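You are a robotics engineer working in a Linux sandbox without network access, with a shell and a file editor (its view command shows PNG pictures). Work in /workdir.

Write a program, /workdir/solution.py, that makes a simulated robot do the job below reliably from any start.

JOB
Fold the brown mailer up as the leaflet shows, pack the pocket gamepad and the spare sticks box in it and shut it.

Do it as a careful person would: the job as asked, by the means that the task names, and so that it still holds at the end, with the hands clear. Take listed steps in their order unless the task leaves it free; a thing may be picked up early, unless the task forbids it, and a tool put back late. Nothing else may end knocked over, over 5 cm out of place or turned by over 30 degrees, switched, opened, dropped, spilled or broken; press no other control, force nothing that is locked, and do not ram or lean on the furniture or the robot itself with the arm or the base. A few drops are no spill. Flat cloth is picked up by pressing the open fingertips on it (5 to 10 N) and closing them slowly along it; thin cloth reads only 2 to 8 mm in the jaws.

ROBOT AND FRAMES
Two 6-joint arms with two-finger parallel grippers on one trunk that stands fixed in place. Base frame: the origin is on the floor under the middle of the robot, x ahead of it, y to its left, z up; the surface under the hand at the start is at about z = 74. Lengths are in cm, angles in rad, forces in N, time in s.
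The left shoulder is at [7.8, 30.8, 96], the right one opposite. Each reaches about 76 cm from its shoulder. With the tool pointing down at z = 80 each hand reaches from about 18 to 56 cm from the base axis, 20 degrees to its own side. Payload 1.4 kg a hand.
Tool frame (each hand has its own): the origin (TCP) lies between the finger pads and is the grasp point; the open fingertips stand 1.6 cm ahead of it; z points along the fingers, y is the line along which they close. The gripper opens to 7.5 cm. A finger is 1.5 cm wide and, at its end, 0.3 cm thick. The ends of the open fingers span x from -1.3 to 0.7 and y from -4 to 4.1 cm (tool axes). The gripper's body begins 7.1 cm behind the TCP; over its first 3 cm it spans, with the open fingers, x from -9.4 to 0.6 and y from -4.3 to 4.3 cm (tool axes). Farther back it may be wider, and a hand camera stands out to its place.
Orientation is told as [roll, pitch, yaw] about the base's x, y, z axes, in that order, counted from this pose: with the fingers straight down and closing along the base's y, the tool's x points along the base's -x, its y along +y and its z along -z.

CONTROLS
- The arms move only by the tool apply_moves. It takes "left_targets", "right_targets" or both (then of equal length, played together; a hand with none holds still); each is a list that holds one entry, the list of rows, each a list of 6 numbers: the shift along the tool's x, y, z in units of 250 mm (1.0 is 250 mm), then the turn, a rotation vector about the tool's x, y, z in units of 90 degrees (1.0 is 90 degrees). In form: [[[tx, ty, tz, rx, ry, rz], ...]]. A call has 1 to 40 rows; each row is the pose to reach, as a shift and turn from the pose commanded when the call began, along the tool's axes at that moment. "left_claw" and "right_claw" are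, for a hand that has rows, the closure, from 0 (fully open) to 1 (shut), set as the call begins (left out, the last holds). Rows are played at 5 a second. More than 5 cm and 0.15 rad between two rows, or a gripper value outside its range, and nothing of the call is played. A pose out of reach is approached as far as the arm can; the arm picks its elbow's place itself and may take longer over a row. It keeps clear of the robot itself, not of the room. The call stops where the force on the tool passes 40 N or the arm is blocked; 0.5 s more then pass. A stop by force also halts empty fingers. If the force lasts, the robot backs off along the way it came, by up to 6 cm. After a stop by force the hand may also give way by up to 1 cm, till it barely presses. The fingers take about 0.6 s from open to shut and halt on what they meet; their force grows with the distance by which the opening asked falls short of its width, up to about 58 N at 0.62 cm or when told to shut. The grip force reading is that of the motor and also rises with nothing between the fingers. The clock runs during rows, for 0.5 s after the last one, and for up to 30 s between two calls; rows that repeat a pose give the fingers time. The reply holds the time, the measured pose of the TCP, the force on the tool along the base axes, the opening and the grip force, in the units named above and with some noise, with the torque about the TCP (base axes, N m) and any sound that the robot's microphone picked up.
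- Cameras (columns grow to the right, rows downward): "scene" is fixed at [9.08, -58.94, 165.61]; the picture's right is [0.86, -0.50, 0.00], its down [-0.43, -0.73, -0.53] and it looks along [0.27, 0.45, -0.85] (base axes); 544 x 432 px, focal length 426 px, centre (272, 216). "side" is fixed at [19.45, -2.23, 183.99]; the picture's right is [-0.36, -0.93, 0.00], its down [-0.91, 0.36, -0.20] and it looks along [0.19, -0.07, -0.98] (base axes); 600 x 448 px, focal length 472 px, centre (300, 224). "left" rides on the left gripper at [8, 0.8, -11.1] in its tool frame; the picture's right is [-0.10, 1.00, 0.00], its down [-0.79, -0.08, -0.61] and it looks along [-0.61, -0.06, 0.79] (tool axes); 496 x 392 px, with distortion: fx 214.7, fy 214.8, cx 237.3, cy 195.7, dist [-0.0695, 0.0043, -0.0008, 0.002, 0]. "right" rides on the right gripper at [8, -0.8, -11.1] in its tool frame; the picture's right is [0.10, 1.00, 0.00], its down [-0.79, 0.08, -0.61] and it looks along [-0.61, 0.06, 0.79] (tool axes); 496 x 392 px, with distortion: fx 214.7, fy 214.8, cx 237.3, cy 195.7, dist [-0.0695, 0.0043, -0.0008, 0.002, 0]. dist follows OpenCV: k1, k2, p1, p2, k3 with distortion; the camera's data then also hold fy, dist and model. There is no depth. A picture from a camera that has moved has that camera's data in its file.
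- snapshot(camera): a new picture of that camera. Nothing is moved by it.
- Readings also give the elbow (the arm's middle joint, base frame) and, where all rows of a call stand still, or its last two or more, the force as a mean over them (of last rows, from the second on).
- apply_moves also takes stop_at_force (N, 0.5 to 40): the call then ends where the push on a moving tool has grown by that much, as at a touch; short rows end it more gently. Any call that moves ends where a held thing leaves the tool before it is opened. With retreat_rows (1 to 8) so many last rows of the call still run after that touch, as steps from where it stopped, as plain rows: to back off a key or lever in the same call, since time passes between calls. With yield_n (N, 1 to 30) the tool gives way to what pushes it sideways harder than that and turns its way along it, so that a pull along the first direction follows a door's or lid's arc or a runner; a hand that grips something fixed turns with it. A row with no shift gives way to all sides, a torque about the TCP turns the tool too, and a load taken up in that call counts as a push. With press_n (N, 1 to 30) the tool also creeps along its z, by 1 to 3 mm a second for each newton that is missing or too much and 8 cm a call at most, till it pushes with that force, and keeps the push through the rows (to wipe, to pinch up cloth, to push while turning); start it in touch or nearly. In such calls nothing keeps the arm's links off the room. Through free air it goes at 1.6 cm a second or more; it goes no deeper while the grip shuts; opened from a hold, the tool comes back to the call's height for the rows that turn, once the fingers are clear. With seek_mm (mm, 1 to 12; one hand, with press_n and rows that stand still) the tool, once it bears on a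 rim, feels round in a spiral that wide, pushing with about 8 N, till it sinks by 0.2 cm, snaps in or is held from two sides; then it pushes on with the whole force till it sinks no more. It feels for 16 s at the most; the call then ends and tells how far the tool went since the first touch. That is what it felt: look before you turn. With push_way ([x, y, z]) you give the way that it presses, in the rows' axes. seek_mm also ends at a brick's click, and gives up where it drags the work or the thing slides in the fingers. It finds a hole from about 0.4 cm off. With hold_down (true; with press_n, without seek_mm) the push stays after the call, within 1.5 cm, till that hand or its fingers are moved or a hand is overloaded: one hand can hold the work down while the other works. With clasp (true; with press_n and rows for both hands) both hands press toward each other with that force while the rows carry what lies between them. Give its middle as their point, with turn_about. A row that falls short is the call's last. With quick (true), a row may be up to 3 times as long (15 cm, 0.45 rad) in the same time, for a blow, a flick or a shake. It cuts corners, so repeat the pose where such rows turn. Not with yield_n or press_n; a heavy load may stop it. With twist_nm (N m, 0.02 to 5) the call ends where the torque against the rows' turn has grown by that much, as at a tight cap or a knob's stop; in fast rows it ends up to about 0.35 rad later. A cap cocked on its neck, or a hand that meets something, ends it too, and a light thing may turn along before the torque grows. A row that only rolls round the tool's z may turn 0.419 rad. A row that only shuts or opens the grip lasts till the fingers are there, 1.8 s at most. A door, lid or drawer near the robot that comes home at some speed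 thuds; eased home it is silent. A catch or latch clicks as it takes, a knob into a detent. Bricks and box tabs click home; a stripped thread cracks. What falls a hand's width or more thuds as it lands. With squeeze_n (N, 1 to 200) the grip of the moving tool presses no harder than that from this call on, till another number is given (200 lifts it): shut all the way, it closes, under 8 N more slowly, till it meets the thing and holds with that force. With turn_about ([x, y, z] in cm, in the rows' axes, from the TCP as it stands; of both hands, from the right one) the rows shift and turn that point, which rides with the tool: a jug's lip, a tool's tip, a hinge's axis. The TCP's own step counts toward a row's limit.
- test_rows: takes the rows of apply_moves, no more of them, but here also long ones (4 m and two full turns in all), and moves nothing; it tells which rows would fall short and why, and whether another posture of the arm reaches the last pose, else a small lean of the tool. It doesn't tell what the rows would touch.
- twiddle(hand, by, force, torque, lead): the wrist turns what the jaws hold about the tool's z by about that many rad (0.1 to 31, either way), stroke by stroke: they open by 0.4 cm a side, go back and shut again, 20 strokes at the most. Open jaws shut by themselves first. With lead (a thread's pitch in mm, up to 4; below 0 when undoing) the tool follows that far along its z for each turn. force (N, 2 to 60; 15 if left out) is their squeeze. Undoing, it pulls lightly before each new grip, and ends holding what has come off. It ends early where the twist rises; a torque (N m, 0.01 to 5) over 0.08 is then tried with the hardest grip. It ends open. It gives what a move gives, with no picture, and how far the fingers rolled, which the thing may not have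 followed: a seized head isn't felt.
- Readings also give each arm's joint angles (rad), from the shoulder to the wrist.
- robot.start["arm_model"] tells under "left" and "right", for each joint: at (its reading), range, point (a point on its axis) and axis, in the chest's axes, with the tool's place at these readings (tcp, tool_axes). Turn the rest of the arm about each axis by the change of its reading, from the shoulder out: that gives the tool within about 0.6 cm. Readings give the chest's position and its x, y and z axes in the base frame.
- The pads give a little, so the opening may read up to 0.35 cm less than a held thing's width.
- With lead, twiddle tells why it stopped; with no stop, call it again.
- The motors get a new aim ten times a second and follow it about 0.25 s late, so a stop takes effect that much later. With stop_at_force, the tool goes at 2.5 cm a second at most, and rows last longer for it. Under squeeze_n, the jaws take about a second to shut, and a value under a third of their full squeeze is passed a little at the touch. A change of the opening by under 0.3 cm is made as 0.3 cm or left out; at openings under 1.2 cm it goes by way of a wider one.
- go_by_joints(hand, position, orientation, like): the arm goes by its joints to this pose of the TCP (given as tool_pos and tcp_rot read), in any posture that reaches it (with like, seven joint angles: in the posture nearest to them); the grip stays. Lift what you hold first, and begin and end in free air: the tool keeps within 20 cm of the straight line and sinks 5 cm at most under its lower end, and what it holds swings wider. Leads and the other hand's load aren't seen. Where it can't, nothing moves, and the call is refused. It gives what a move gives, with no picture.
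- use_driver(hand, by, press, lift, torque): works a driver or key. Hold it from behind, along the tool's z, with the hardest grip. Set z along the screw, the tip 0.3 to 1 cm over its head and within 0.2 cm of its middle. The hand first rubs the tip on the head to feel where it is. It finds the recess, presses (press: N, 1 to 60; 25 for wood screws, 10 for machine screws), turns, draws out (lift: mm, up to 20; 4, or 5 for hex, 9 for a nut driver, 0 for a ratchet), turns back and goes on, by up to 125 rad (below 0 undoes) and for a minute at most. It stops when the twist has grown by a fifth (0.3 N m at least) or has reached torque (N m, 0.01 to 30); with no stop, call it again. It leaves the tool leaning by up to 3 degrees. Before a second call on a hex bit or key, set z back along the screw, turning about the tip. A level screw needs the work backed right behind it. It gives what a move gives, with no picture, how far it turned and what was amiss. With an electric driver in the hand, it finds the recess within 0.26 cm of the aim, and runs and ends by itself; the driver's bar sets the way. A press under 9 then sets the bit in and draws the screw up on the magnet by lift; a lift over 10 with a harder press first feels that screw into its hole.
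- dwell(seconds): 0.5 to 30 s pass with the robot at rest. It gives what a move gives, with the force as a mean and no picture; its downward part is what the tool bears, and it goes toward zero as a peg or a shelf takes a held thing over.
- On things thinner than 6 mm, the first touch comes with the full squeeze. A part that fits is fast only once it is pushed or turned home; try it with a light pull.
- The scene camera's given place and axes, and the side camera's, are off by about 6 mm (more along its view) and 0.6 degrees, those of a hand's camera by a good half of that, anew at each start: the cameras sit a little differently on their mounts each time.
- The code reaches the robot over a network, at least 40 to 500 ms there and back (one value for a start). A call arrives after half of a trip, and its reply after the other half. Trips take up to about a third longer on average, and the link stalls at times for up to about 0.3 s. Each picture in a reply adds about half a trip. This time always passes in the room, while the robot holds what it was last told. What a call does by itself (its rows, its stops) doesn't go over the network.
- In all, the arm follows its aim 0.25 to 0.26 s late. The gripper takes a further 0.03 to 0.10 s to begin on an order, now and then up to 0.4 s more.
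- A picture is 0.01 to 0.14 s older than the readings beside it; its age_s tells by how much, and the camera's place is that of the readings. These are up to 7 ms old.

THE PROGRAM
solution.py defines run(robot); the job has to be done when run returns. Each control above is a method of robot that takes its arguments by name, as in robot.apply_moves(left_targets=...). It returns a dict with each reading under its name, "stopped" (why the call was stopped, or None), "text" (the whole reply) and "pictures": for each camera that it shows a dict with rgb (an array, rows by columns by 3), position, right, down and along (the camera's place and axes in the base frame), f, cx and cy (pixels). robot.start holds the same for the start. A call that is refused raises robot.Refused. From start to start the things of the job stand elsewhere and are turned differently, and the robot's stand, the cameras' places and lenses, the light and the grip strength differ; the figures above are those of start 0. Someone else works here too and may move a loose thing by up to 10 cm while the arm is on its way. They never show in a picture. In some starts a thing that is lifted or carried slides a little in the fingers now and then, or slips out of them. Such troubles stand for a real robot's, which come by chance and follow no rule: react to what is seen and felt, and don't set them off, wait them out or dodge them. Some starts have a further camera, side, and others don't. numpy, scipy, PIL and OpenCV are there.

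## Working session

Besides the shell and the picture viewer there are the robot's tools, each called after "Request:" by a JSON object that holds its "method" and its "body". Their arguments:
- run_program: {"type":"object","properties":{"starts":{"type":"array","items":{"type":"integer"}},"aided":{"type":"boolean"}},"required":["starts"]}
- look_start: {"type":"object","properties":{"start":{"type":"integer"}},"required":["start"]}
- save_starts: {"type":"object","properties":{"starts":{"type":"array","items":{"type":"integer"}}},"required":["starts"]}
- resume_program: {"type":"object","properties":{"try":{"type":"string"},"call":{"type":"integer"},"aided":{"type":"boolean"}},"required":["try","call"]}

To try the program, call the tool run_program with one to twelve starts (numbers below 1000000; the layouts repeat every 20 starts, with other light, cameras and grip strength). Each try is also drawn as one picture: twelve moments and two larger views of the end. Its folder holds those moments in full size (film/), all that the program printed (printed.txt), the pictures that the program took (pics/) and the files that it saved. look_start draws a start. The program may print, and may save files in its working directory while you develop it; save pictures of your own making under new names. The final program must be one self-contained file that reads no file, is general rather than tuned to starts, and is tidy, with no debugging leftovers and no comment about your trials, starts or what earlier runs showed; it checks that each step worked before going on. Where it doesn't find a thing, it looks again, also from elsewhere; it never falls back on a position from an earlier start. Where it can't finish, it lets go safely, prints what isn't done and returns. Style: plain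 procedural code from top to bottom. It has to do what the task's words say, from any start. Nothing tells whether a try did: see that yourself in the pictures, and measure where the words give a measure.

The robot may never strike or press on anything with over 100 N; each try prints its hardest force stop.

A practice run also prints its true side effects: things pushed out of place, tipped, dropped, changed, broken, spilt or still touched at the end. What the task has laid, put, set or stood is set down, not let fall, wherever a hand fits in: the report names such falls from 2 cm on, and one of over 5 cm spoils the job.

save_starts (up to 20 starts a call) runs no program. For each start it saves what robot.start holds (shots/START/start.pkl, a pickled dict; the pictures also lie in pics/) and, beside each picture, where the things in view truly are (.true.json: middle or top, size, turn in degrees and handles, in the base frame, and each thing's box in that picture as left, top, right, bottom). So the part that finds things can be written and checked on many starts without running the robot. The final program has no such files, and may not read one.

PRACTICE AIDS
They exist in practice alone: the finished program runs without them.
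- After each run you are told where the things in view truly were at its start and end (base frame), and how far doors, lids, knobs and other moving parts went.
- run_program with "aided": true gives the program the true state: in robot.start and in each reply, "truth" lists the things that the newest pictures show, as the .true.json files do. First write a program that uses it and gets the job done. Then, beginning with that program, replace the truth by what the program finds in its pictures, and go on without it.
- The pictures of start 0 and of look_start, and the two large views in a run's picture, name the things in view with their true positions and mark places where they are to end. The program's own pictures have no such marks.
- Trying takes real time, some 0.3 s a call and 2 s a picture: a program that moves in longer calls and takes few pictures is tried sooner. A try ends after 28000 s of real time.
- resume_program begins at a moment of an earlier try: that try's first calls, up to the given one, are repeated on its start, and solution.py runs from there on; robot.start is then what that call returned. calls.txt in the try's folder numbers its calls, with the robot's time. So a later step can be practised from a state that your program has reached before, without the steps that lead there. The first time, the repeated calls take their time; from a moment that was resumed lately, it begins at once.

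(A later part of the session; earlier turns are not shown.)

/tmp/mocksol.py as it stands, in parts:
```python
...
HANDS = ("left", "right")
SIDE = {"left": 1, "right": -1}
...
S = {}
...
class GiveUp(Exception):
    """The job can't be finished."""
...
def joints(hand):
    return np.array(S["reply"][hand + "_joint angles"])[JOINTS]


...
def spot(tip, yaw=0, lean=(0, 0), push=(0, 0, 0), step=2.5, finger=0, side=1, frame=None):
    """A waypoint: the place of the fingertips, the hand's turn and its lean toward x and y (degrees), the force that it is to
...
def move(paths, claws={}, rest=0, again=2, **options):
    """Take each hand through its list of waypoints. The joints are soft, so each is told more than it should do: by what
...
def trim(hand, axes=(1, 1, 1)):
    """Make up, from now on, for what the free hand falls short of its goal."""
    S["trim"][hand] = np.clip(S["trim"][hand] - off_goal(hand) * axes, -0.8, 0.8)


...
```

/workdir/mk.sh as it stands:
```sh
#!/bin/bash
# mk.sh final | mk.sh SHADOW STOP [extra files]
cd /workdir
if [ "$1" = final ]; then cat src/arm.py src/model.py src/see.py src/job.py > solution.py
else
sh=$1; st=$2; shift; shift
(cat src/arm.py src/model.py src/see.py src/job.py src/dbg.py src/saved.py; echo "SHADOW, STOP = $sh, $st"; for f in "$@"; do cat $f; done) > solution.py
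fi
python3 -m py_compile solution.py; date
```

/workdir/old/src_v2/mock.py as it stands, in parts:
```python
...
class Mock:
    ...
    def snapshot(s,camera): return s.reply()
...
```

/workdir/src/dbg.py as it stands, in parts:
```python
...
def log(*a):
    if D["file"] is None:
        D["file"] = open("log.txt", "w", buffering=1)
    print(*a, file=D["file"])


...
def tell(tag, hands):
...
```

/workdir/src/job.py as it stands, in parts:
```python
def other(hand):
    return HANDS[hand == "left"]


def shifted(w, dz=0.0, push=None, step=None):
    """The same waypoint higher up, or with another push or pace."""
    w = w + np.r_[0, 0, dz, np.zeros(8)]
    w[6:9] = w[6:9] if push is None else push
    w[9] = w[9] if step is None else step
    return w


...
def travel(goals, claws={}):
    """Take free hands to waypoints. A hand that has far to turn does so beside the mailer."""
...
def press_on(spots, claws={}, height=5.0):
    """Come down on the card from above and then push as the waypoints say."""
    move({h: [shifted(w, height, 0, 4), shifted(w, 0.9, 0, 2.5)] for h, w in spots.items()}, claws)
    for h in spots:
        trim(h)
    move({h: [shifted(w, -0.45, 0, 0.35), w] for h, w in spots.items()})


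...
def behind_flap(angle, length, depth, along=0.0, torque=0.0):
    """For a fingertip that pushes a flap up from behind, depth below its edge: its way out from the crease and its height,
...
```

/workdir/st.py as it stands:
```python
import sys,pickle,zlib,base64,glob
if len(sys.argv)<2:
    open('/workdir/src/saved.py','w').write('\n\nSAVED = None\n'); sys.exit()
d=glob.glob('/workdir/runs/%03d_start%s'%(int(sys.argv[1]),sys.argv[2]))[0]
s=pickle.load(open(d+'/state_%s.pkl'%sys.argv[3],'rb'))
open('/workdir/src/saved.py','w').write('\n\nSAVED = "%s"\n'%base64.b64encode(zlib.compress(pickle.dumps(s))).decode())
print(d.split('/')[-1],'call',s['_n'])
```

```bash
cd /workdir && cat runs/059_start13/log.txt | cut -c1-230 | sed -n 1,110p
```

```text
  CAL 18 residual 0.94 (40.81,4.84,-4.03) (-0.09,-0.06,-0.03)
  PLACES (31.0,0.6,0.0) (36.5,0.6,0.0)
STAGE 1 move the gamepad out of the way call 54
  THING gamepad [15, 16, 17] near=False floor=0.0 -> (54.0,25.6,120.0) true (54.0,25.6,74.8,118.0,0.0)
STAGE 2 move the sticks box out of the way call 54
  THING sticks box [15, 16, 17] near=False floor=0.0 -> (55.0,-21.9,97.0) true (54.8,-21.9,75.0,-82.0,0.0)
STAGE 3 slide the mailer within reach call 54
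  TRY 1
55 58 travel:693<slide:879 BOX(40.9,4.9,-4.0,0.0) err(-0.1,-0.1,-0.0) GAM(54.0,25.6,74.8,118.0,0.0) STI(54.8,-21.9,75.0,-82.0,0.0)  | l(1.7,11.7,6.9) off(-0.4,-0.8,-0.4) F(-3,2,1) w0.00 r(2.1,-12.4,7.9) off(0.1,0.1,0.6) F(-5,-3,-0
56 59 press_on:698<slide:880   | l(1.4,11.7,0.8) off(-0.6,-0.8,-0.4) F(0,0,2) w0.00 r(2.0,-12.2,1.8) off(0.0,0.3,0.6) F(2,1,2) w0.00 
57 61 press_on:701<slide:880   | l(1.9,13.1,0.3) off(-0.0,0.6,-0.0) F(-0,-0,12) w0.00 r(1.9,-12.3,0.4) off(-0.1,0.2,0.1) F(1,1,12) w0.00 
58 64 slide:889<bring_to:1250 BOX(33.1,1.7,-1.0,0.0) err(7.7,3.1,-3.0)  | l(-7.7,8.4,0.4) off(0.8,0.7,0.1) F(5,-1,6) w0.00 r(-5.2,-16.1,0.5) off(1.5,1.0,0.2) F(5,2,8) w0.00 
59 66 slide:889<bring_to:1250 BOX(32.7,1.6,0.0,0.0) err(-0.5,-0.6,1.7)  | l(1.3,12.6,0.4) off(0.2,0.5,0.1) F(5,0,7) w0.00 r(1.5,-12.2,0.5) off(1.1,0.8,0.2) F(6,1,10) w0.00 
60 68 slide:889<bring_to:1250   | l(2.0,12.8,0.3) off(0.3,0.5,0.0) F(4,1,8) w0.00 r(2.0,-11.9,0.5) off(1.2,0.8,0.2) F(7,1,9) w0.00 
61 69 slide:894<bring_to:1250   | l(1.9,13.0,0.3) off(-0.1,0.4,-0.0) F(-3,-1,10) w0.00 r(2.0,-12.0,0.4) off(-0.1,0.5,0.1) F(-5,0,13) w0.00 
62 71 lift_off:710<slide:895   | l(2.2,13.0,5.4) off(0.2,0.1,0.1) F(0,-0,-3) w0.00 r(2.0,-11.9,5.4) off(0.1,0.1,0.1) F(0,-0,-2) w0.00 
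63 74 travel:693<look:757   | l(0.8,21.7,14.7) off(-0.2,-0.3,-0.3) F(2,-0,0) w0.00 r(0.3,-22.9,15.4) off(-0.1,0.1,0.4) F(2,-0,-0) w0.00 
  LOOK [18, 19] share 0.99 box (32.6,1.5,0.1) err (-0.09,-0.07,0.14) back=0/0 front=7/0 FIXfront
  TRY 2
67 80 travel:693<slide:879   | l(1.6,11.9,6.7) off(-0.4,-0.6,-0.6) F(-4,2,0) w0.00 r(1.9,-12.4,7.6) off(-0.1,0.1,0.3) F(-3,-2,-0) w0.00 
68 81 press_on:698<slide:880   | l(1.1,12.0,0.5) off(-0.9,-0.5,-0.7) F(-0,1,0) w0.00 r(2.0,-12.1,1.6) off(-0.0,0.4,0.4) F(0,-0,2) w0.00 
69 83 press_on:701<slide:880   | l(2.4,12.6,0.3) off(0.4,0.1,-0.0) F(2,-2,8) w0.00 r(2.1,-12.5,0.5) off(0.1,0.0,0.2) F(2,1,14) w0.00 
70 85 slide:889<bring_to:1250 BOX(31.2,1.0,1.0,0.0) err(1.4,0.5,-0.9)  | l(0.3,11.8,0.4) off(-0.1,0.3,0.1) F(5,-0,4) w0.00 r(0.9,-13.2,0.5) off(0.5,0.2,0.2) F(5,2,8) w0.00 
71 87 slide:889<bring_to:1250   | l(2.4,12.8,0.3) off(-0.1,0.4,0.0) F(-6,0,7) w0.00 r(2.1,-12.5,0.5) off(0.5,0.2,0.2) F(5,1,9) w0.00 
72 89 slide:889<bring_to:1250   | l(2.3,12.5,0.3) off(-0.2,0.3,0.0) F(-4,2,7) w0.00 r(2.0,-12.4,0.5) off(0.4,0.3,0.2) F(4,3,10) w0.00 
73 90 slide:894<bring_to:1250   | l(2.4,12.4,0.4) off(0.4,-0.1,0.1) F(4,-3,5) w0.00 r(2.2,-12.4,0.4) off(0.2,0.1,0.1) F(-3,0,8) w0.00 
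74 92 lift_off:710<slide:895   | l(2.8,12.5,5.7) off(0.5,0.2,0.4) F(-0,-0,-2) w0.00 r(2.3,-12.5,5.4) off(0.2,-0.1,0.1) F(-0,-0,-2) w0.00 
75 96 travel:693<look:757   | l(1.8,21.8,14.7) off(-0.0,-0.2,-0.3) F(1,-0,0) w0.00 r(1.3,-23.1,15.3) off(0.0,-0.1,0.3) F(2,1,0) w0.00 
  LOOK [20, 21] share 1.00 box (31.2,0.9,1.3) err (-0.03,-0.13,0.29) back=0/0 front=5/0 FIXfront
STAGE 4 lift the back wall call 78
  TRY 1
79 102 travel:693<crack:914   | l(5.3,10.8,6.9) off(-0.4,-0.5,-0.3) F(-4,3,-0) w7.49 
80 104 press_on:698<crack:915   | l(5.2,10.7,0.7) off(-0.5,-0.7,-0.4) F(-1,1,2) w7.49 
81 106 press_on:701<crack:915   | l(5.6,11.6,0.1) off(-0.1,0.3,-0.1) F(-4,-2,28) w7.46 
82 108 crack:923<do_job:1272   | l(5.5,11.5,-0.1) off(-0.2,0.2,-0.2) F(4,-2,26) w7.24 
83 113 crack:928<do_job:1272 BOX(30.4,1.2,1.0,2.0) err(0.8,-0.3,0.3) back=38 backL=17 outerL=2 | l(3.4,11.4,-0.1) off(-0.4,0.1,-0.3) F(6,-2,24) w6.75 
84 114 let_go:717<crack:930 BOX(30.4,1.2,0.0,0.0) err(0.8,-0.3,1.3) back=9 backL=1 lid=-2 outerL=-0 | l(3.8,11.8,0.4) off(0.3,0.4,0.2) F(-3,0,5) w7.14 
85 115 let_go:718<crack:930   | l(4.1,11.7,0.7) off(0.6,0.3,0.4) F(0,0,-1) w7.49 
86 116 let_go:719<crack:930 BOX(30.5,1.1,0.0,6.0) err(0.7,-0.2,1.3)  | l(0.9,11.7,4.5) off(0.1,0.3,0.1) F(4,-2,-2) w7.49 
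87 121 travel:693<look:757   | l(1.1,21.7,14.4) off(-0.3,-0.2,-0.6) F(-2,-0,-0) w7.49 r(1.3,-22.9,15.4) off(-0.0,0.1,0.4) F(2,-0,1) w0.00 
  LOOK [22, 23] share 0.99 box (30.5,1.1,0.7) err (-0.02,0.02,0.72) back=0/9 front=36/0 FIXfront FIXback
STAGE 5 raise the lid call 90
  TRY 1
91 128 travel:693<raise_back:959   | r(-1.2,-8.6,9.7) off(-0.2,0.2,0.4) F(-1,-1,3) w0.00 l(3.8,19.6,16.5) off(-0.2,-0.4,-0.5) F(-4,-0,-2) w0.00 
92 129 press_on:698<raise_back:960 BOX(30.5,1.1,0.0,3.0) err(-0.0,0.0,0.7)  | r(-1.2,-8.4,1.6) off(-0.2,0.4,0.4) F(1,-1,2) w0.00 
93 132 press_on:701<raise_back:960 BOX(30.9,1.7,1.0,0.0) err(-0.4,-0.6,-0.3)  | r(-0.7,-8.5,0.5) off(0.3,0.3,0.2) F(-3,-2,24) w0.00 
94 135 raise_back:961<do_job:1273   | l(23.4,8.9,2.8) off(-0.2,-0.9,-0.3) F(-0,1,2) w0.00 
95 137 raise_back:963<do_job:1273   | l(22.8,9.9,0.2) off(0.5,0.2,-0.4) F(7,-0,-1) w0.00 
96 139 raise_back:964<do_job:1273 BOX(30.5,1.7,3.0,0.0) err(-0.0,-0.6,-2.3) back=19 lid=2 wingL=2 | l(21.4,10.8,3.4) off(-0.2,1.1,-0.5) F(9,1,1) w0.00 
97 141 raise_back:965<do_job:1273  back=94 lid=8 | l(3.5,10.0,14.3) off(-0.0,0.2,-0.1) F(6,-2,0) w0.00 
99 146 raise_back:968<do_job:1273  back=44 lid=1 | l(18.2,10.4,15.0) off(0.1,0.6,-0.4) F(7,-1,0) w0.00 
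100 148 lift_off:710<raise_back:969   | r(-0.5,-8.5,5.6) off(0.2,-0.0,0.3) F(1,0,-3) w0.00 
101 153 travel:693<look:757   | l(1.7,21.6,14.7) off(-0.1,-0.4,-0.3) F(2,-1,0) w0.00 r(1.9,-22.9,15.1) off(-0.3,0.1,0.1) F(-3,0,-2) w0.00 
  LOOK [24, 25] share 0.99 box (30.2,1.7,4.5) err (-0.17,-0.22,0.47) back=45/43 front=9/0 FIXfront
STAGE 6 slide the mailer within reach call 104
  TRY 1
105 158 travel:693<slide:879   | l(1.6,12.0,6.8) off(-0.4,-0.5,-0.5) F(-3,3,1) w0.00 r(1.8,-12.2,7.5) off(-0.2,0.3,0.2) F(-3,-2,-0) w0.00 
106 160 press_on:698<slide:880   | l(1.3,12.1,0.8) off(-0.6,-0.5,-0.4) F(-1,1,2) w0.00 r(1.7,-12.0,1.4) off(-0.3,0.5,0.2) F(-0,-1,2) w0.00 
107 162 press_on:701<slide:880   | l(1.9,12.8,0.3) off(-0.1,0.3,-0.0) F(1,-1,9) w0.00 r(2.1,-12.6,0.4) off(0.2,-0.1,0.1) F(-0,-0,11) w0.00 
108 165 slide:889<bring_to:1250 BOX(35.3,1.1,2.0,0.0) err(-5.1,0.6,2.5)  | l(7.5,11.6,0.3) off(-1.7,0.8,0.0) F(-6,1,9) w0.00 r(6.8,-14.0,0.4) off(-0.4,0.2,0.1) F(-5,0,8) w0.00 
109 167 slide:889<bring_to:1250 BOX(35.6,0.9,2.0,0.0) err(-0.2,-0.0,0.4)  | l(2.3,12.7,0.3) off(-1.3,0.6,-0.0) F(-6,1,10) w0.00 r(2.4,-12.9,0.4) off(-0.1,0.0,0.1) F(-6,1,8) w0.00 
110 169 slide:889<bring_to:1250   | l(1.9,12.9,0.3) off(-1.3,0.6,-0.0) F(-6,-0,9) w0.00 r(2.2,-12.7,0.4) off(-0.0,-0.0,0.1) F(-3,2,9) w0.00 
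111 170 slide:894<bring_to:1250   | l(2.1,12.6,0.4) off(0.1,0.1,0.1) F(6,-1,6) w0.00 r(2.1,-12.6,0.5) off(0.1,-0.1,0.2) F(4,0,12) w0.00 
112 171 lift_off:710<slide:895   | l(2.4,12.5,5.3) off(0.3,-0.1,-0.0) F(0,-1,-1) w0.00 r(2.5,-12.7,5.6) off(0.4,-0.1,0.3) F(1,1,-3) w0.00 
113 175 travel:693<look:757   | l(-1.2,21.8,14.7) off(-0.1,-0.3,-0.3) F(2,-0,-1) w0.00 r(-2.0,-22.9,15.3) off(-0.1,0.0,0.3) F(2,0,0) w0.00 
  LOOK [26, 27] share 0.99 box (35.5,0.8,2.3) err (-0.11,-0.05,0.27) back=40/43 front=2/0
  TRY 2
117 181 travel:693<slide:879   | l(1.8,11.8,6.9) off(-0.2,-0.7,-0.4) F(-3,2,0) w0.00 r(2.1,-12.3,7.5) off(0.1,0.2,0.2) F(-4,-3,-0) w0.00 
118 182 press_on:698<slide:880  back=40 | l(1.3,11.9,0.8) off(-0.7,-0.6,-0.4) F(0,0,1) w0.00 r(2.1,-12.3,1.6) off(0.1,0.2,0.4) F(-1,-2,2) w0.00 
119 184 press_on:701<slide:880   | l(1.9,12.9,0.3) off(-0.1,0.4,-0.0) F(1,-2,11) w0.00 r(1.9,-12.4,0.4) off(-0.1,0.1,0.1) F(4,2,13) w0.00 
120 186 slide:889<bring_to:1250 BOX(36.1,0.8,1.0,0.0) err(-0.6,0.0,1.3)  | l(2.5,12.9,0.3) off(-1.0,0.7,-0.0) F(-5,1,11) w0.00 r(2.2,-12.6,0.4) off(-0.3,0.2,0.1) F(-6,1,10) w0.00 
121 187 slide:894<bring_to:1250   | l(2.0,12.7,0.4) off(-0.0,0.2,0.1) F(5,-2,6) w0.00 r(1.9,-12.4,0.4) off(-0.1,0.1,0.1) F(4,0,10) w0.00 
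122 189 lift_off:710<slide:895   | l(2.4,12.7,5.3) off(0.4,0.1,0.0) F(2,-1,-2) w0.00 r(1.9,-12.4,5.4) off(-0.0,0.1,0.1) F(3,1,-2) w0.00 
123 192 travel:693<look:757   | l(-1.5,21.8,14.6) off(-0.2,-0.3,-0.4) F(2,-0,-0) w0.00 r(-1.8,-22.9,15.2) off(-0.1,0.0,0.2) F(3,0,1) w0.00 
  LOOK [28, 29] share 0.99 box (35.9,0.8,1.3) err (-0.21,-0.01,0.31) back=40/40 front=1/0
STAGE 7 lift the front wall call 126
  TRY 1
127 199 travel:693<crack:914   | l(-6.5,4.6,6.8) off(-0.5,-0.4,-0.4) F(1,1,-0) w7.49 
128 200 press_on:698<crack:915   | l(-6.7,4.5,0.8) off(-0.7,-0.5,-0.3) F(0,-0,1) w7.49 
129 203 press_on:701<crack:915   | l(-6.0,5.2,0.0) off(-0.0,0.2,-0.2) F(-1,-2,29) w7.49 
130 204 crack:922<do_job:1275   | l(-6.0,5.2,0.0) off(0.0,0.2,-0.1) F(0,-2,22) w7.49 
131 205 crack:922<do_job:1275   | l(-5.8,5.1,0.1) off(0.2,0.1,-0.1) F(-3,-0,26) w7.49 
132 207 crack:923<do_job:1275   | l(-5.6,5.2,0.1) off(0.3,0.2,-0.1) F(-6,-2,27) w6.86 
133 212 crack:928<do_job:1275  front=44 | l(-4.7,5.5,0.4) off(0.7,0.5,0.2) F(-4,-2,20) w6.47 
134 214 let_go:717<crack:930  front=17 | l(-4.7,5.2,0.4) off(0.2,-0.3,0.2) F(-0,-1,-2) w6.79 
135 215 let_go:718<crack:930   | l(-4.9,5.2,0.8) off(-0.0,-0.2,0.6) F(-0,-1,-1) w7.49 
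136 216 let_go:719<crack:930   | l(-0.9,5.6,4.3) off(0.6,0.1,0.4) F(3,-3,-2) w7.49 
137 221 travel:693<look:757   | l(-1.6,21.7,14.7) off(-0.1,-0.3,-0.3) F(3,-1,0) w7.49 r(-1.6,-23.0,15.3) off(-0.0,-0.1,0.3) F(1,0,0) w0.00 
  LOOK [30, 31] share 0.99 box (36.2,0.7,1.1) err (-0.10,0.03,0.13) back=41/40 front=15/17
STAGE 8 fold the front wall up call 140
  TRY 1
141 227 travel:693<raise_front:980   | r(0.0,-16.0,10.4) off(0.0,0.1,0.4) F(-2,-2,1) w0.00 l(-5.3,15.3,11.6) off(-0.3,-0.7,-0.4) F(-1,0,1) w0.00 
142 229 press_on:698<raise_front:981   | r(2.6,-4.8,1.6) off(0.1,0.2,0.4) F(1,-1,1) w0.00 
143 232 press_on:701<raise_front:981 BOX(36.5,0.9,1.0,0.0) err(-0.3,-0.2,0.1)  | r(2.2,-4.8,0.4) off(-0.3,0.2,0.1) F(-1,-2,28) w0.00 
144 235 raise_front:982<do_job:1276   | l(-14.0,2.7,1.6) off(-0.5,-0.3,-0.3) F(-1,1,2) w0.00 
145 236 raise_front:984<do_job:1276   | l(-13.1,3.4,0.4) off(-0.7,0.3,0.0) F(-5,0,0) w0.00 
146 238 raise_front:986<do_job:1276 BOX(36.9,1.1,-1.0,0.0) err(-0.7,-0.4,2.1)  | l(-13.0,3.7,0.6) off(0.0,0.0,0.0) F(-0,0,0) w0.00 stopped in row 4 (right hand): the force on the tool passed its limit at 40 N (the readings are fro
147 239 let_go:718<withdraw:1221  front=15 | l(-13.1,3.9,0.3) off(-0.1,0.3,-0.3) F(-3,1,2) w1.50 
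148 241 let_go:719<withdraw:1221   | l(-11.6,5.1,7.1) off(0.3,-0.1,-0.2) F(0,0,-2) w1.50 
149 245 travel:693<withdraw:1222   | l(-1.5,21.8,15.2) off(0.0,-0.2,0.2) F(2,1,0) w1.50 
151 247 let_go:718<withdraw:1221   | r(2.9,-4.7,0.8) off(0.4,0.0,0.0) F(0,0,2) w1.50 
152 248 let_go:719<withdraw:1221   | r(1.7,-9.9,5.2) off(-0.4,-0.7,-0.9) F(3,2,-2) w1.50 
153 253 travel:693<withdraw:1222   | r(-1.9,-23.1,14.5) off(-0.5,-0.2,-0.5) F(-1,0,1) w1.50 
155 255 travel:693<look:757   | l(-1.7,22.0,15.0) off(-0.2,-0.0,-0.0) F(-2,-0,0) w1.50 r(-1.9,-23.0,14.6) off(-0.5,-0.0,-0.4) F(-0,1,-0) w1.50 
  LOOK [32, 33] share 0.98 box (36.8,1.1,-1.9) err (-0.14,0.00,0.13) back=40/39 front=12/14
  TRY 2
159 262 travel:693<raise_front:980   | r(-0.0,-16.3,9.8) off(-0.0,-0.3,-0.2) F(-4,-1,0) w0.00 l(-5.0,15.8,12.0) off(-0.0,-0.2,-0.0) F(0,1,2) w0.00 
160 264 press_on:698<raise_front:981   | r(2.4,-5.2,1.1) off(-0.1,-0.2,-0.1) F(0,-0,2) w0.00 
161 266 press_on:701<raise_front:981   | r(2.2,-5.0,0.4) off(-0.3,-0.0,0.1) F(-4,-3,28) w0.00 
162 269 raise_front:982<do_job:1276   | l(-13.5,3.2,1.6) off(-0.0,0.2,-0.3) F(-0,1,1) w0.00 
```

```bash
cd /workdir && ls runs | cut -d_ -f1 | uniq -c | tail -22 | tr '\n' ' '; echo; ls old old/src_v2 old/e; grep -l "passed its limit" runs/05[0-8]*/log.txt runs/05[0-8]*/printed.txt 2>/dev/null; grep -n -A22 "^def raise_front" old/src_v2/*.py | cut -c1-220
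```

```text
      1 038       1 039       1 040       1 041       1 042       1 043       1 044       1 045       1 046       1 047       1 048       1 049       1 050       1 051       1 052       1 053       1 054       1 055       1 056       1 057      12 058      12 059 
old:
e
src_v1
src_v2

old/e:
base.py
calib.py
cam.py
e10.py
e11.py
e12.py
e13.py
e14.py
e15.py
e16.py
e17.py
e18.py
e19.py
e2.py
e20.py
e21.py
e22.py
e23.py
e24.py
e25.py
e3.py
e30.py
e4.py
e5.py
e6.py
e7.py
e8.py
e9.py
fit0.py
job_old1.py
job_v1.py

old/src_v2:
arm.py
base.py
calib.py
cam.py
dbg.py
e10.py
e11.py
e12.py
e13.py
e14.py
e15.py
e16.py
e17.py
e18.py
e19.py
e2.py
e20.py
e21.py
e22.py
e23.py
e24.py
e25.py
e3.py
e30.py
e4.py
e5.py
e6.py
e7.py
e8.py
e9.py
empty.py
fit0.py
job.py
job_old1.py
job_v1.py
mock.py
model.py
saved.py
see.py
runs/054_start12/printed.txt
```

```bash
cd /workdir && for s in 4 9 10 13 16 18; do echo "== $s"; grep "raise_front:98[1-8]" runs/059_start$s/log.txt | grep -v "press_on:698" | cut -c1-170; done
```

```text
== 4
133 190 press_on:701<raise_front:981   | r(2.1,-5.0,0.2) off(-0.4,0.0,-0.1) F(-3,-2,28) w0.00 
134 193 raise_front:982<do_job:1276   | l(-13.1,3.3,1.8) off(0.2,0.3,-0.0) F(0,-0,2) w0.00 
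135 194 raise_front:984<do_job:1276   | l(-13.5,3.2,0.3) off(-1.1,0.2,-0.1) F(-4,1,2) w0.00 
136 198 raise_front:986<do_job:1276 BOX(36.3,3.8,-1.0,0.0) err(-0.3,0.0,1.3) front=138 frontL=-5 frontR=-5 | l(-2.3,3.2,3.4) off(0.2,0.2,0.3) F(-7,2,7) w0.00 
137 202 raise_front:987<do_job:1276  front=146 frontL=-26 frontR=-26 | l(-2.0,3.2,2.9) off(0.2,0.2,0.4) F(-7,1,13) w0.00 
138 205 raise_front:988<do_job:1276  front=82 frontL=-9 frontR=-9 | l(-8.9,2.9,10.6) off(-0.5,-0.1,0.1) F(0,0,-2) w0.00 
== 9
193 308 press_on:701<raise_front:981   | l(1.9,4.4,0.3) off(-0.6,-0.6,-0.0) F(1,-2,24) w0.00 
194 312 raise_front:982<do_job:1276   | r(-13.6,-3.1,1.6) off(-0.3,-0.1,-0.3) F(-2,-1,2) w0.00 
195 313 raise_front:984<do_job:1276  front=19 | r(-13.2,-3.3,0.5) off(-0.9,-0.3,0.1) F(-4,-2,2) w0.00 
196 314 raise_front:986<do_job:1276 BOX(37.1,-2.5,2.0,0.0) err(-0.4,0.1,-1.5)  | r(-13.3,-3.6,0.6) off(0.0,0.0,0.0) F(0,1,0) w0.00 stopped in row 4 (left hand): the force
211 341 press_on:701<raise_front:981   | l(2.1,4.4,0.2) off(-0.3,-0.6,-0.1) F(0,1,26) w0.00 
212 344 raise_front:982<do_job:1276   | r(-13.6,-3.1,1.6) off(-0.3,-0.1,-0.2) F(-0,-1,2) w0.00 
213 346 raise_front:984<do_job:1276   | r(-12.9,-3.3,0.4) off(-0.6,-0.3,0.1) F(-4,-1,3) w0.00 
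214 350 raise_front:986<do_job:1276  front=138 frontL=-5 frontR=-5 | r(-2.5,-3.4,3.3) off(0.0,-0.4,0.2) F(-8,-4,8) w0.00 
215 354 raise_front:987<do_job:1276  front=146 frontL=-26 frontR=-26 | r(-2.2,-3.3,2.8) off(-0.0,-0.3,0.3) F(-7,-2,11) w0.00 
216 356 raise_front:988<do_job:1276  front=83 frontL=-10 frontR=-10 | r(-8.0,-3.1,10.8) off(0.4,-0.1,0.3) F(-1,-1,-1) w0.00 
== 10
162 242 press_on:701<raise_front:981 BOX(36.4,5.4,1.0,0.0) err(-0.3,-0.2,-0.4)  | r(2.4,-4.9,0.3) off(-0.1,0.1,-0.0) F(1,-1,27) w0.00 
163 245 raise_front:982<do_job:1276   | l(-13.6,3.3,1.7) off(-0.3,0.3,-0.2) F(1,1,2) w0.00 
164 247 raise_front:984<do_job:1276   | l(-12.5,2.9,0.3) off(-0.2,-0.1,-0.0) F(-3,0,0) w0.00 
165 251 raise_front:986<do_job:1276 BOX(36.7,5.5,-1.0,0.0) err(-0.6,-0.3,1.6) front=138 frontL=-5 frontR=-5 | l(-1.9,3.0,3.4) off(0.6,-0.0,0.4) F(-7,1,6) w0.00 
166 255 raise_front:987<do_job:1276  front=146 frontL=-27 frontR=-27 | l(-1.5,3.0,2.9) off(0.7,-0.0,0.4) F(-6,2,12) w0.00 
167 258 raise_front:988<do_job:1276  front=83 frontL=-10 frontR=-10 | l(-8.0,2.9,10.6) off(0.4,-0.1,0.1) F(-3,1,-2) w0.00 
== 13
143 232 press_on:701<raise_front:981 BOX(36.5,0.9,1.0,0.0) err(-0.3,-0.2,0.1)  | r(2.2,-4.8,0.4) off(-0.3,0.2,0.1) F(-1,-2,28) w0.00 
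144 235 raise_front:982<do_job:1276   | l(-14.0,2.7,1.6) off(-0.5,-0.3,-0.3) F(-1,1,2) w0.00 
145 236 raise_front:984<do_job:1276   | l(-13.1,3.4,0.4) off(-0.7,0.3,0.0) F(-5,0,0) w0.00 
146 238 raise_front:986<do_job:1276 BOX(36.9,1.1,-1.0,0.0) err(-0.7,-0.4,2.1)  | l(-13.0,3.7,0.6) off(0.0,0.0,0.0) F(-0,0,0) w0.00 stopped in row 4 (right hand): the forc
161 266 press_on:701<raise_front:981   | r(2.2,-5.0,0.4) off(-0.3,-0.0,0.1) F(-4,-3,28) w0.00 
162 269 raise_front:982<do_job:1276   | l(-13.5,3.2,1.6) off(-0.0,0.2,-0.3) F(-0,1,1) w0.00 
163 271 raise_front:984<do_job:1276   | l(-12.7,2.9,0.6) off(-0.2,-0.1,0.2) F(-3,0,-0) w0.00 
164 275 raise_front:986<do_job:1276 BOX(37.3,1.3,-4.0,0.0) err(-0.5,-0.2,2.1) front=137 frontL=-4 frontR=-4 | l(-2.0,3.1,3.4) off(0.5,0.1,0.4) F(-7,2,7) w0.00 
165 279 raise_front:987<do_job:1276  front=146 frontL=-25 frontR=-25 | l(-1.6,3.0,2.9) off(0.6,-0.0,0.4) F(-7,1,12) w0.00 
166 282 raise_front:988<do_job:1276  front=83 frontL=-9 frontR=-9 | l(-8.7,2.8,10.7) off(-0.3,-0.2,0.2) F(0,0,-2) w0.00 
== 16
132 189 press_on:701<raise_front:981   | r(2.0,-4.9,-0.0) off(-0.5,0.1,-0.3) F(0,2,26) w0.00 
133 192 raise_front:982<do_job:1276   | l(-12.7,3.3,1.4) off(0.6,0.3,-0.5) F(0,1,1) w0.00 
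134 194 raise_front:984<do_job:1276   | l(-13.0,3.2,0.3) off(-0.7,0.2,-0.1) F(-5,1,2) w0.00 
135 198 raise_front:986<do_job:1276 BOX(36.4,4.0,-2.0,0.0) err(-0.3,-0.1,1.3) front=137 frontL=-4 frontR=-4 | l(-2.3,2.9,3.5) off(0.2,-0.1,0.4) F(-3,1,6) w0.00 
136 202 raise_front:987<do_job:1276  front=146 frontL=-25 frontR=-25 | l(-2.0,2.9,2.9) off(0.1,-0.1,0.4) F(-8,1,12) w0.00 
137 204 raise_front:988<do_job:1276  front=82 frontL=-9 frontR=-9 | l(-8.3,2.8,10.8) off(0.1,-0.2,0.2) F(0,1,-2) w0.00 
== 18
259 402 press_on:701<raise_front:981   | r(2.3,-5.2,0.6) off(-0.2,-0.2,0.3) F(-2,-2,29) w0.00 
260 405 raise_front:982<do_job:1276   | l(-13.8,3.0,1.7) off(-0.5,0.0,-0.2) F(1,0,1) w0.00 
261 407 raise_front:984<do_job:1276  front=15 | l(-13.3,3.4,0.2) off(-1.0,0.4,-0.1) F(-5,0,2) w0.00 
262 408 raise_front:986<do_job:1276 BOX(36.6,1.1,-2.0,0.0) err(-0.4,-0.1,2.0)  | l(-13.2,3.9,0.3) off(0.0,0.0,0.0) F(-0,-0,0) w0.00 stopped in row 3 (right hand): the for
277 433 press_on:701<raise_front:981   | r(2.7,-5.4,0.5) off(0.2,-0.4,0.2) F(-2,-1,26) w0.00 
278 436 raise_front:982<do_job:1276   | l(-13.7,3.2,1.6) off(-0.3,0.2,-0.3) F(0,1,2) w0.00 
279 438 raise_front:984<do_job:1276   | l(-12.6,3.0,0.4) off(-0.2,0.0,0.1) F(-4,1,1) w0.00 
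280 442 raise_front:986<do_job:1276 BOX(38.7,1.4,-13.0,0.0) err(-2.2,-0.4,10.4) front=22 | l(-8.7,4.5,4.4) off(0.0,0.0,0.0) F(2,-2,-0) w0.00 stopped in row 16 (right hand
295 467 press_on:701<raise_front:981   | r(2.8,-5.0,0.6) off(0.3,-0.1,0.3) F(-2,-2,27) w0.00 
296 470 raise_front:982<do_job:1276   | l(-13.5,3.3,2.0) off(-0.3,0.3,-0.2) F(1,-1,2) w0.00 
297 472 raise_front:984<do_job:1276   | l(-12.1,2.9,0.7) off(0.0,-0.2,0.0) F(-3,0,1) w0.00 
298 476 raise_front:986<do_job:1276 BOX(39.0,1.6,-15.0,0.0) err(-0.5,-0.2,1.1) front=137 frontL=-4 frontR=-4 | l(-2.0,3.0,3.5) off(0.5,-0.1,0.5) F(-8,1,6) w0.00 
299 480 raise_front:987<do_job:1276  front=147 frontL=-28 frontR=-28 | l(-1.5,3.0,2.9) off(0.7,-0.2,0.3) F(-8,2,13) w0.00 
300 482 raise_front:988<do_job:1276  front=83 frontL=-11 frontR=-11 | l(-7.9,2.9,10.8) off(0.4,-0.2,0.2) F(0,1,-3) w0.00 
```

```bash
cd /workdir && python3 st.py 59 13 8 && cat > t/x1.py <<'EOF'


def raise_front(hand):
    def at(angle, along=0.0, torque=0.0, clear=0.0, step=2.0):
        out, up, push_out, push_up = behind_flap(angle, 6.3, 1.8, along, torque)
        return spot((-5.66 - out - clear - 0.2, 3, up), 80, (0, 10), (-push_out, 0, push_up), step, side=SIDE[hand])

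    holder, start = other(hand), S["angles"]["front"] - 1
    clear = {holder: spot((0, 16, 10), -90, (0, 30), side=SIDE[holder]), hand: spot((-5, 16, 12), 75, side=SIDE[hand])}
    travel(clear, {holder: 1, hand: 1})
    press_on({holder: spot((2.5, 5, 0.3), -90, (-3, 38), (0, 0, -18), side=SIDE[holder])})
    move({hand: [shifted(at(start, clear=1.0), 6), shifted(at(start, clear=1.0), 1.5)]})
    trim(hand)
    move({hand: [at(start, clear=1.0, step=0.7), at(start, step=0.5)]})
    def snap(k):
        tell("both", HANDS)
        log("   q", np.degrees(joints(holder) - S["told"][holder]), np.degrees(joints(hand) - S["told"][hand]), S["reply"][holder + "_torque"])
        for c in ("left", "right", "scene"):
            S["robot"].snapshot(camera=c) if k else None
    snap(1)
    for a in (1.5, 3, 4.5):
        move({hand: [at(start, a)]}); snap(a > 4)
    for a, along, torque, step in [(18, 4.5, 3, 0.5), (22, 4.5, 6, 0.5), (28, 4.2, 9, 0.7), (35, 4, 13, 0.7), (50, 2.5, 19, 0.8)]:
        move({hand: [at(a, along, torque, step=step)]}); snap(0)
    raise GiveUp("x")

def withdraw():
    pass
EOF
./mk.sh 1 8 t/x1.py
```

```text
059_start13 call 140
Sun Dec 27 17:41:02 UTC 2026
```

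Request:
{"method": "resume_program", "body": {"try": "059_start13", "call": 140, "aided": true}}

```text
start 13: the program ran to its end; ended at 251 s after 24 calls; force stops 0; side effects: pk mailer is still touched; pk mailer front is still touched; picture: runs/060_start13/film.png
truly, at the start (base frame, cm): brown mailer middle [40.9, 4.9, 74.1], turned -94.0 degrees; pocket gamepad middle [54.0, 25.6, 74.8], turned 118.0 degrees; brown mailer inside top [41.3, 4.9, 74.3], turned -94.0 degrees; spare sticks box middle [54.8, -21.9, 75.0], turned -82.0 degrees; brown mailer left inner wall middle [42.4, 24.7, 74.1], turned to 0.0 degrees (shut 90.0, open 0.0); battery cell middle [56.3, -44.4, 74.9], turned -90.0 degrees; brown mailer left front ear middle [33.2, 17.5, 74.1], turned to -0.0 degrees (shut 90.0, open 0.0); brown mailer left wall top middle [42.2, 21.3, 74.1], turned to 0.0 degrees (shut 90.0, open 0.0); brown mailer left outer wall middle [41.9, 17.8, 74.1], turned to -0.0 degrees (shut 90.0, open 0.0); battery cell middle [60.3, -44.4, 74.9], turned -90.0 degrees; brown mailer right inner wall middle [39.4, -15.0, 74.1], turned to 0.0 degrees (shut 90.0, open 0.0); inner parts tray middle [61.5, -44.4, 74.4], turned -90.0 degrees; lower shell middle [58.0, -62.0, 75.8], turned -90.0 degrees; brown mailer right wall top middle [39.6, -11.6, 74.1], turned to 0.0 degrees (shut 90.0, open 0.0); speaker middle [63.7, -44.4, 74.9], turned -90.0 degrees
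truly, at the end (base frame, cm): brown mailer middle [37.0, 1.1, 74.1], turned -92.0 degrees; pocket gamepad middle [54.0, 25.6, 74.8], turned 118.0 degrees; brown mailer inside top [37.4, 1.0, 74.3], turned -92.0 degrees; spare sticks box middle [54.8, -21.9, 75.0], turned -82.0 degrees; brown mailer front wall middle [29.0, 1.4, 76.2], turned to 40.4 degrees (shut 90.0, open 0.0); brown mailer right outer wall middle [36.5, -11.9, 74.1], turned to 0.0 degrees (shut 90.0, open 0.0); brown mailer right back ear middle [44.6, -11.2, 76.1], turned to 0.1 degrees (shut 90.0, open 0.0); brown mailer back wall middle [45.1, 0.7, 76.2], turned to 39.7 degrees (shut 90.0, open 0.0); brown mailer left front ear middle [29.6, 13.3, 76.1], turned to 0.1 degrees (shut 90.0, open 0.0); brown mailer right wall top middle [36.4, -15.4, 74.2], turned to 0.3 degrees (shut 90.0, open 0.0); brown mailer right front ear middle [28.7, -10.6, 76.1], turned to 0.4 degrees (shut 90.0, open 0.0); brown mailer right inner wall middle [36.3, -18.8, 74.2], turned to -0.0 degrees (shut 90.0, open 0.0); brown mailer right lid wing middle [51.4, -10.5, 81.7], turned to 0.0 degrees (shut 90.0, open 0.0); brown mailer lid middle [51.8, 0.5, 81.7], turned to -0.0 degrees (shut 90.0, open 0.0); brown mailer left outer wall middle [37.5, 14.0, 74.2], turned to 0.7 degrees (shut 90.0, open 0.0); brown mailer left wall top middle [37.7, 17.5, 74.2], turned to 0.4 degrees (shut 90.0, open 0.0)
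truly, parts that move: brown mailer left inner wall turns from 90 (shut) to 0 (open) degrees: 0 at the start, 0 to 0 on the way, 0 at the end; brown mailer left front ear turns from 90 (shut) to 0 (open) degrees: -0 at the start, -0 to 0.1 on the way, 0.1 at the end; brown mailer left wall top turns from 90 (shut) to 0 (open) degrees: 0 at the start, 0 to 0.7 on the way, 0.4 at the end; brown mailer left outer wall turns from 90 (shut) to 0 (open) degrees: -0 at the start, -0 to 1.6 on the way, 0.7 at the end; brown mailer right inner wall turns from 90 (shut) to 0 (open) degrees: 0 at the start, 0 to 0 on the way, -0 at the end; brown mailer right wall top turns from 90 (shut) to 0 (open) degrees: 0 at the start, 0 to 0.4 on the way, 0.3 at the end; brown mailer right front ear turns from 90 (shut) to 0 (open) degrees: -0 at the start, -0 to 0.4 on the way, 0.4 at the end; brown mailer right outer wall turns from 90 (shut) to 0 (open) degrees: -0 at the start, -0.1 to 0.7 on the way, 0 at the end
The job isn't done: x
```

```bash
cd /workdir && cat runs/060_start13/log.txt | cut -c1-230; ls runs/060_start13/pics
```

```text
2 225 travel:693<look:757 BOX(36.3,0.7,1.0,0.0) err(-0.1,0.0,0.1) GAM(54.0,25.6,74.8,118.0,0.0) STI(54.8,-21.9,75.0,-82.0,0.0)  | l(-1.7,21.6,14.4) off(-0.1,-0.4,-0.6) F(-4,-0,-1) w7.49 r(-1.7,-22.9,15.1) off(-0.3,0.0,0.1) F(-3,1,
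  LOOK [0, 1] share 0.98 box (36.1,0.7,1.1) err (-0.16,-0.03,0.13) back=41/-99 front=15/-99
STAGE 8 fold the front wall up call 5
  TRY 1
6 231 travel:693<raise_front:1497  front=17 | r(0.1,-16.0,10.0) off(0.1,0.0,0.0) F(-4,-1,0) w0.00 l(-5.2,15.3,11.5) off(-0.2,-0.7,-0.5) F(-0,1,1) w0.00 
7 233 press_on:698<raise_front:1498  back=40 | r(2.6,-4.9,1.6) off(0.1,0.1,0.4) F(1,-0,2) w0.00 
8 236 press_on:701<raise_front:1498 BOX(36.5,1.0,0.0,0.0) err(-0.4,-0.3,1.1)  | r(2.3,-4.9,0.4) off(-0.2,0.1,0.1) F(-0,-1,28) w0.00 
9 239 raise_front:1499<do_job:1276   | l(-14.1,2.8,1.6) off(-0.6,-0.2,-0.2) F(-0,1,1) w0.00 
10 240 raise_front:1501<do_job:1276   | l(-13.1,3.3,0.3) off(-0.7,0.3,-0.1) F(-5,2,3) w0.00 
10 240 both   | l(-13.1,3.3,0.3) off(-0.7,0.3,-0.1) F(-5,2,3) w0.00 r(2.3,-4.9,0.3) off(-0.2,0.1,0.0) F(-0,-2,26) w0.00 
   q [-0.17 -8.28 -3.68 -8.17 -6.65 -0.12] [ 1.24  0.07  0.41  0.89 -1.73  0.41] [0.15, -0.1, 0.01]
14 242 raise_front:1509<do_job:1276   | l(-13.1,3.4,0.3) off(-0.7,0.4,-0.0) F(-5,1,0) w0.00 
14 242 both   | l(-13.1,3.4,0.3) off(-0.7,0.4,-0.0) F(-5,1,0) w0.00 r(2.3,-4.9,0.3) off(-0.2,0.1,0.0) F(0,-2,26) w0.00 
   q [-0.17 -8.28 -3.68 -8.17 -6.65 -0.12] [ 1.5   1.29  0.86  3.64 -2.85  0.14] [0.14, -0.04, 0.05]
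15 243 raise_front:1509<do_job:1276   | l(-13.1,3.4,0.4) off(-0.7,0.4,0.0) F(-4,-1,-2) w0.00 
15 243 both   | l(-13.1,3.4,0.4) off(-0.7,0.4,0.0) F(-4,-1,-2) w0.00 r(2.3,-4.9,0.3) off(-0.2,0.1,0.0) F(0,-2,25) w0.00 
   q [-0.17 -8.28 -3.68 -8.17 -6.65 -0.12] [ 1.77  1.79  1.3   5.15 -4.02 -0.13] [0.19, -0.04, 0.0]
16 244 raise_front:1509<do_job:1276   | l(-12.9,3.7,0.3) off(-0.5,0.7,-0.1) F(-6,1,0) w0.00 
16 244 both   | l(-12.9,3.7,0.3) off(-0.5,0.7,-0.1) F(-6,1,0) w0.00 r(2.5,-5.0,0.4) off(-0.0,0.0,0.1) F(-2,-2,26) w0.00 
   q [-0.4  -8.28 -3.68 -8.4  -6.65 -0.12] [ 1.98  1.84  1.74  6.64 -4.51 -0.23] [0.13, -0.13, -0.04]
20 246 raise_front:1511<do_job:1276   | l(-12.8,3.7,0.3) off(-0.5,0.7,-0.1) F(-7,2,1) w0.00 
20 246 both   | l(-12.8,3.7,0.3) off(-0.5,0.7,-0.1) F(-7,2,1) w0.00 r(2.5,-4.9,0.4) off(-0.1,0.1,0.1) F(-1,-1,25) w0.00 
   q [-0.28 -8.28 -3.68 -8.46 -6.65 -0.12] [ 1.99  1.64  1.85  6.85 -4.41 -0.25] [0.17, -0.06, -0.03]
21 247 raise_front:1511<do_job:1276 BOX(36.9,1.0,-2.0,0.0) err(-0.8,-0.3,3.1)  | l(-12.3,3.9,0.6) off(-0.1,0.9,-0.1) F(-6,2,-1) w0.00 
21 247 both   | l(-12.3,3.9,0.6) off(-0.1,0.9,-0.1) F(-6,2,-1) w0.00 r(2.5,-4.9,0.4) off(0.0,0.1,0.1) F(-0,-2,26) w0.00 
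   q [-0.28 -8.28 -3.68 -8.57 -6.54 -0.12] [ 1.47  1.93  1.82  5.8  -4.2  -0.11] [0.14, -0.07, 0.02]
22 248 raise_front:1511<do_job:1276  front=24 | l(-12.0,3.8,1.2) off(-0.1,0.8,-0.1) F(-6,1,-0) w0.00 
22 248 both   | l(-12.0,3.8,1.2) off(-0.1,0.8,-0.1) F(-6,1,-0) w0.00 r(2.5,-4.9,0.4) off(0.0,0.1,0.1) F(-1,-1,25) w0.00 
   q [-0.28 -8.28 -3.68 -8.57 -6.54 -0.12] [ 1.46  1.79  1.82  5.63 -3.88  0.06] [0.13, -0.07, -0.03]
23 249 raise_front:1511<do_job:1276  front=30 | l(-11.6,3.9,1.8) off(-0.1,0.9,-0.2) F(-7,2,-1) w0.00 
23 249 both   | l(-11.6,3.9,1.8) off(-0.1,0.9,-0.2) F(-7,2,-1) w0.00 r(2.6,-5.0,0.4) off(0.1,0.0,0.1) F(-0,-2,24) w0.00 
   q [-0.4  -8.28 -3.68 -8.69 -6.54 -0.12] [ 1.45  2.08  1.63  6.08 -3.88 -0.2 ] [0.19, -0.08, 0.03]
24 250 raise_front:1511<do_job:1276  front=40 | l(-10.6,3.9,2.9) off(-0.3,0.9,-0.3) F(-5,2,-2) w0.00 
24 250 both   | l(-10.6,3.9,2.9) off(-0.3,0.9,-0.3) F(-5,2,-2) w0.00 r(2.6,-5.0,0.3) off(0.1,0.1,0.0) F(-1,-2,25) w0.00 
   q [-0.4  -8.17 -3.68 -8.8  -6.54 -0.12] [ 1.34  2.32  1.63  5.66 -2.46  0.21] [0.13, -0.07, -0.06]
END 250.4
171_right.json
171_right.png
176_left.json
176_left.png
177_right.json
177_right.png
184_left.json
184_left.png
185_right.json
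185_right.png
186_scene.json
186_scene.png
190_left.json
190_left.png
191_right.json
191_right.png
192_scene.json
192_scene.png
```

```bash
cd /workdir && python3 -c "
import cv2,numpy as np
d='runs/060_start13/pics/'
a=[cv2.imread(d+n+'.png') for n in ('184_left','186_scene','190_left','185_right')]
a=[cv2.resize(i,(744,588)) for i in a]
cv2.imwrite('t/a.png',np.vstack([np.hstack(a[:2]),np.hstack(a[2:])]))"
```

```text
(no output)
```

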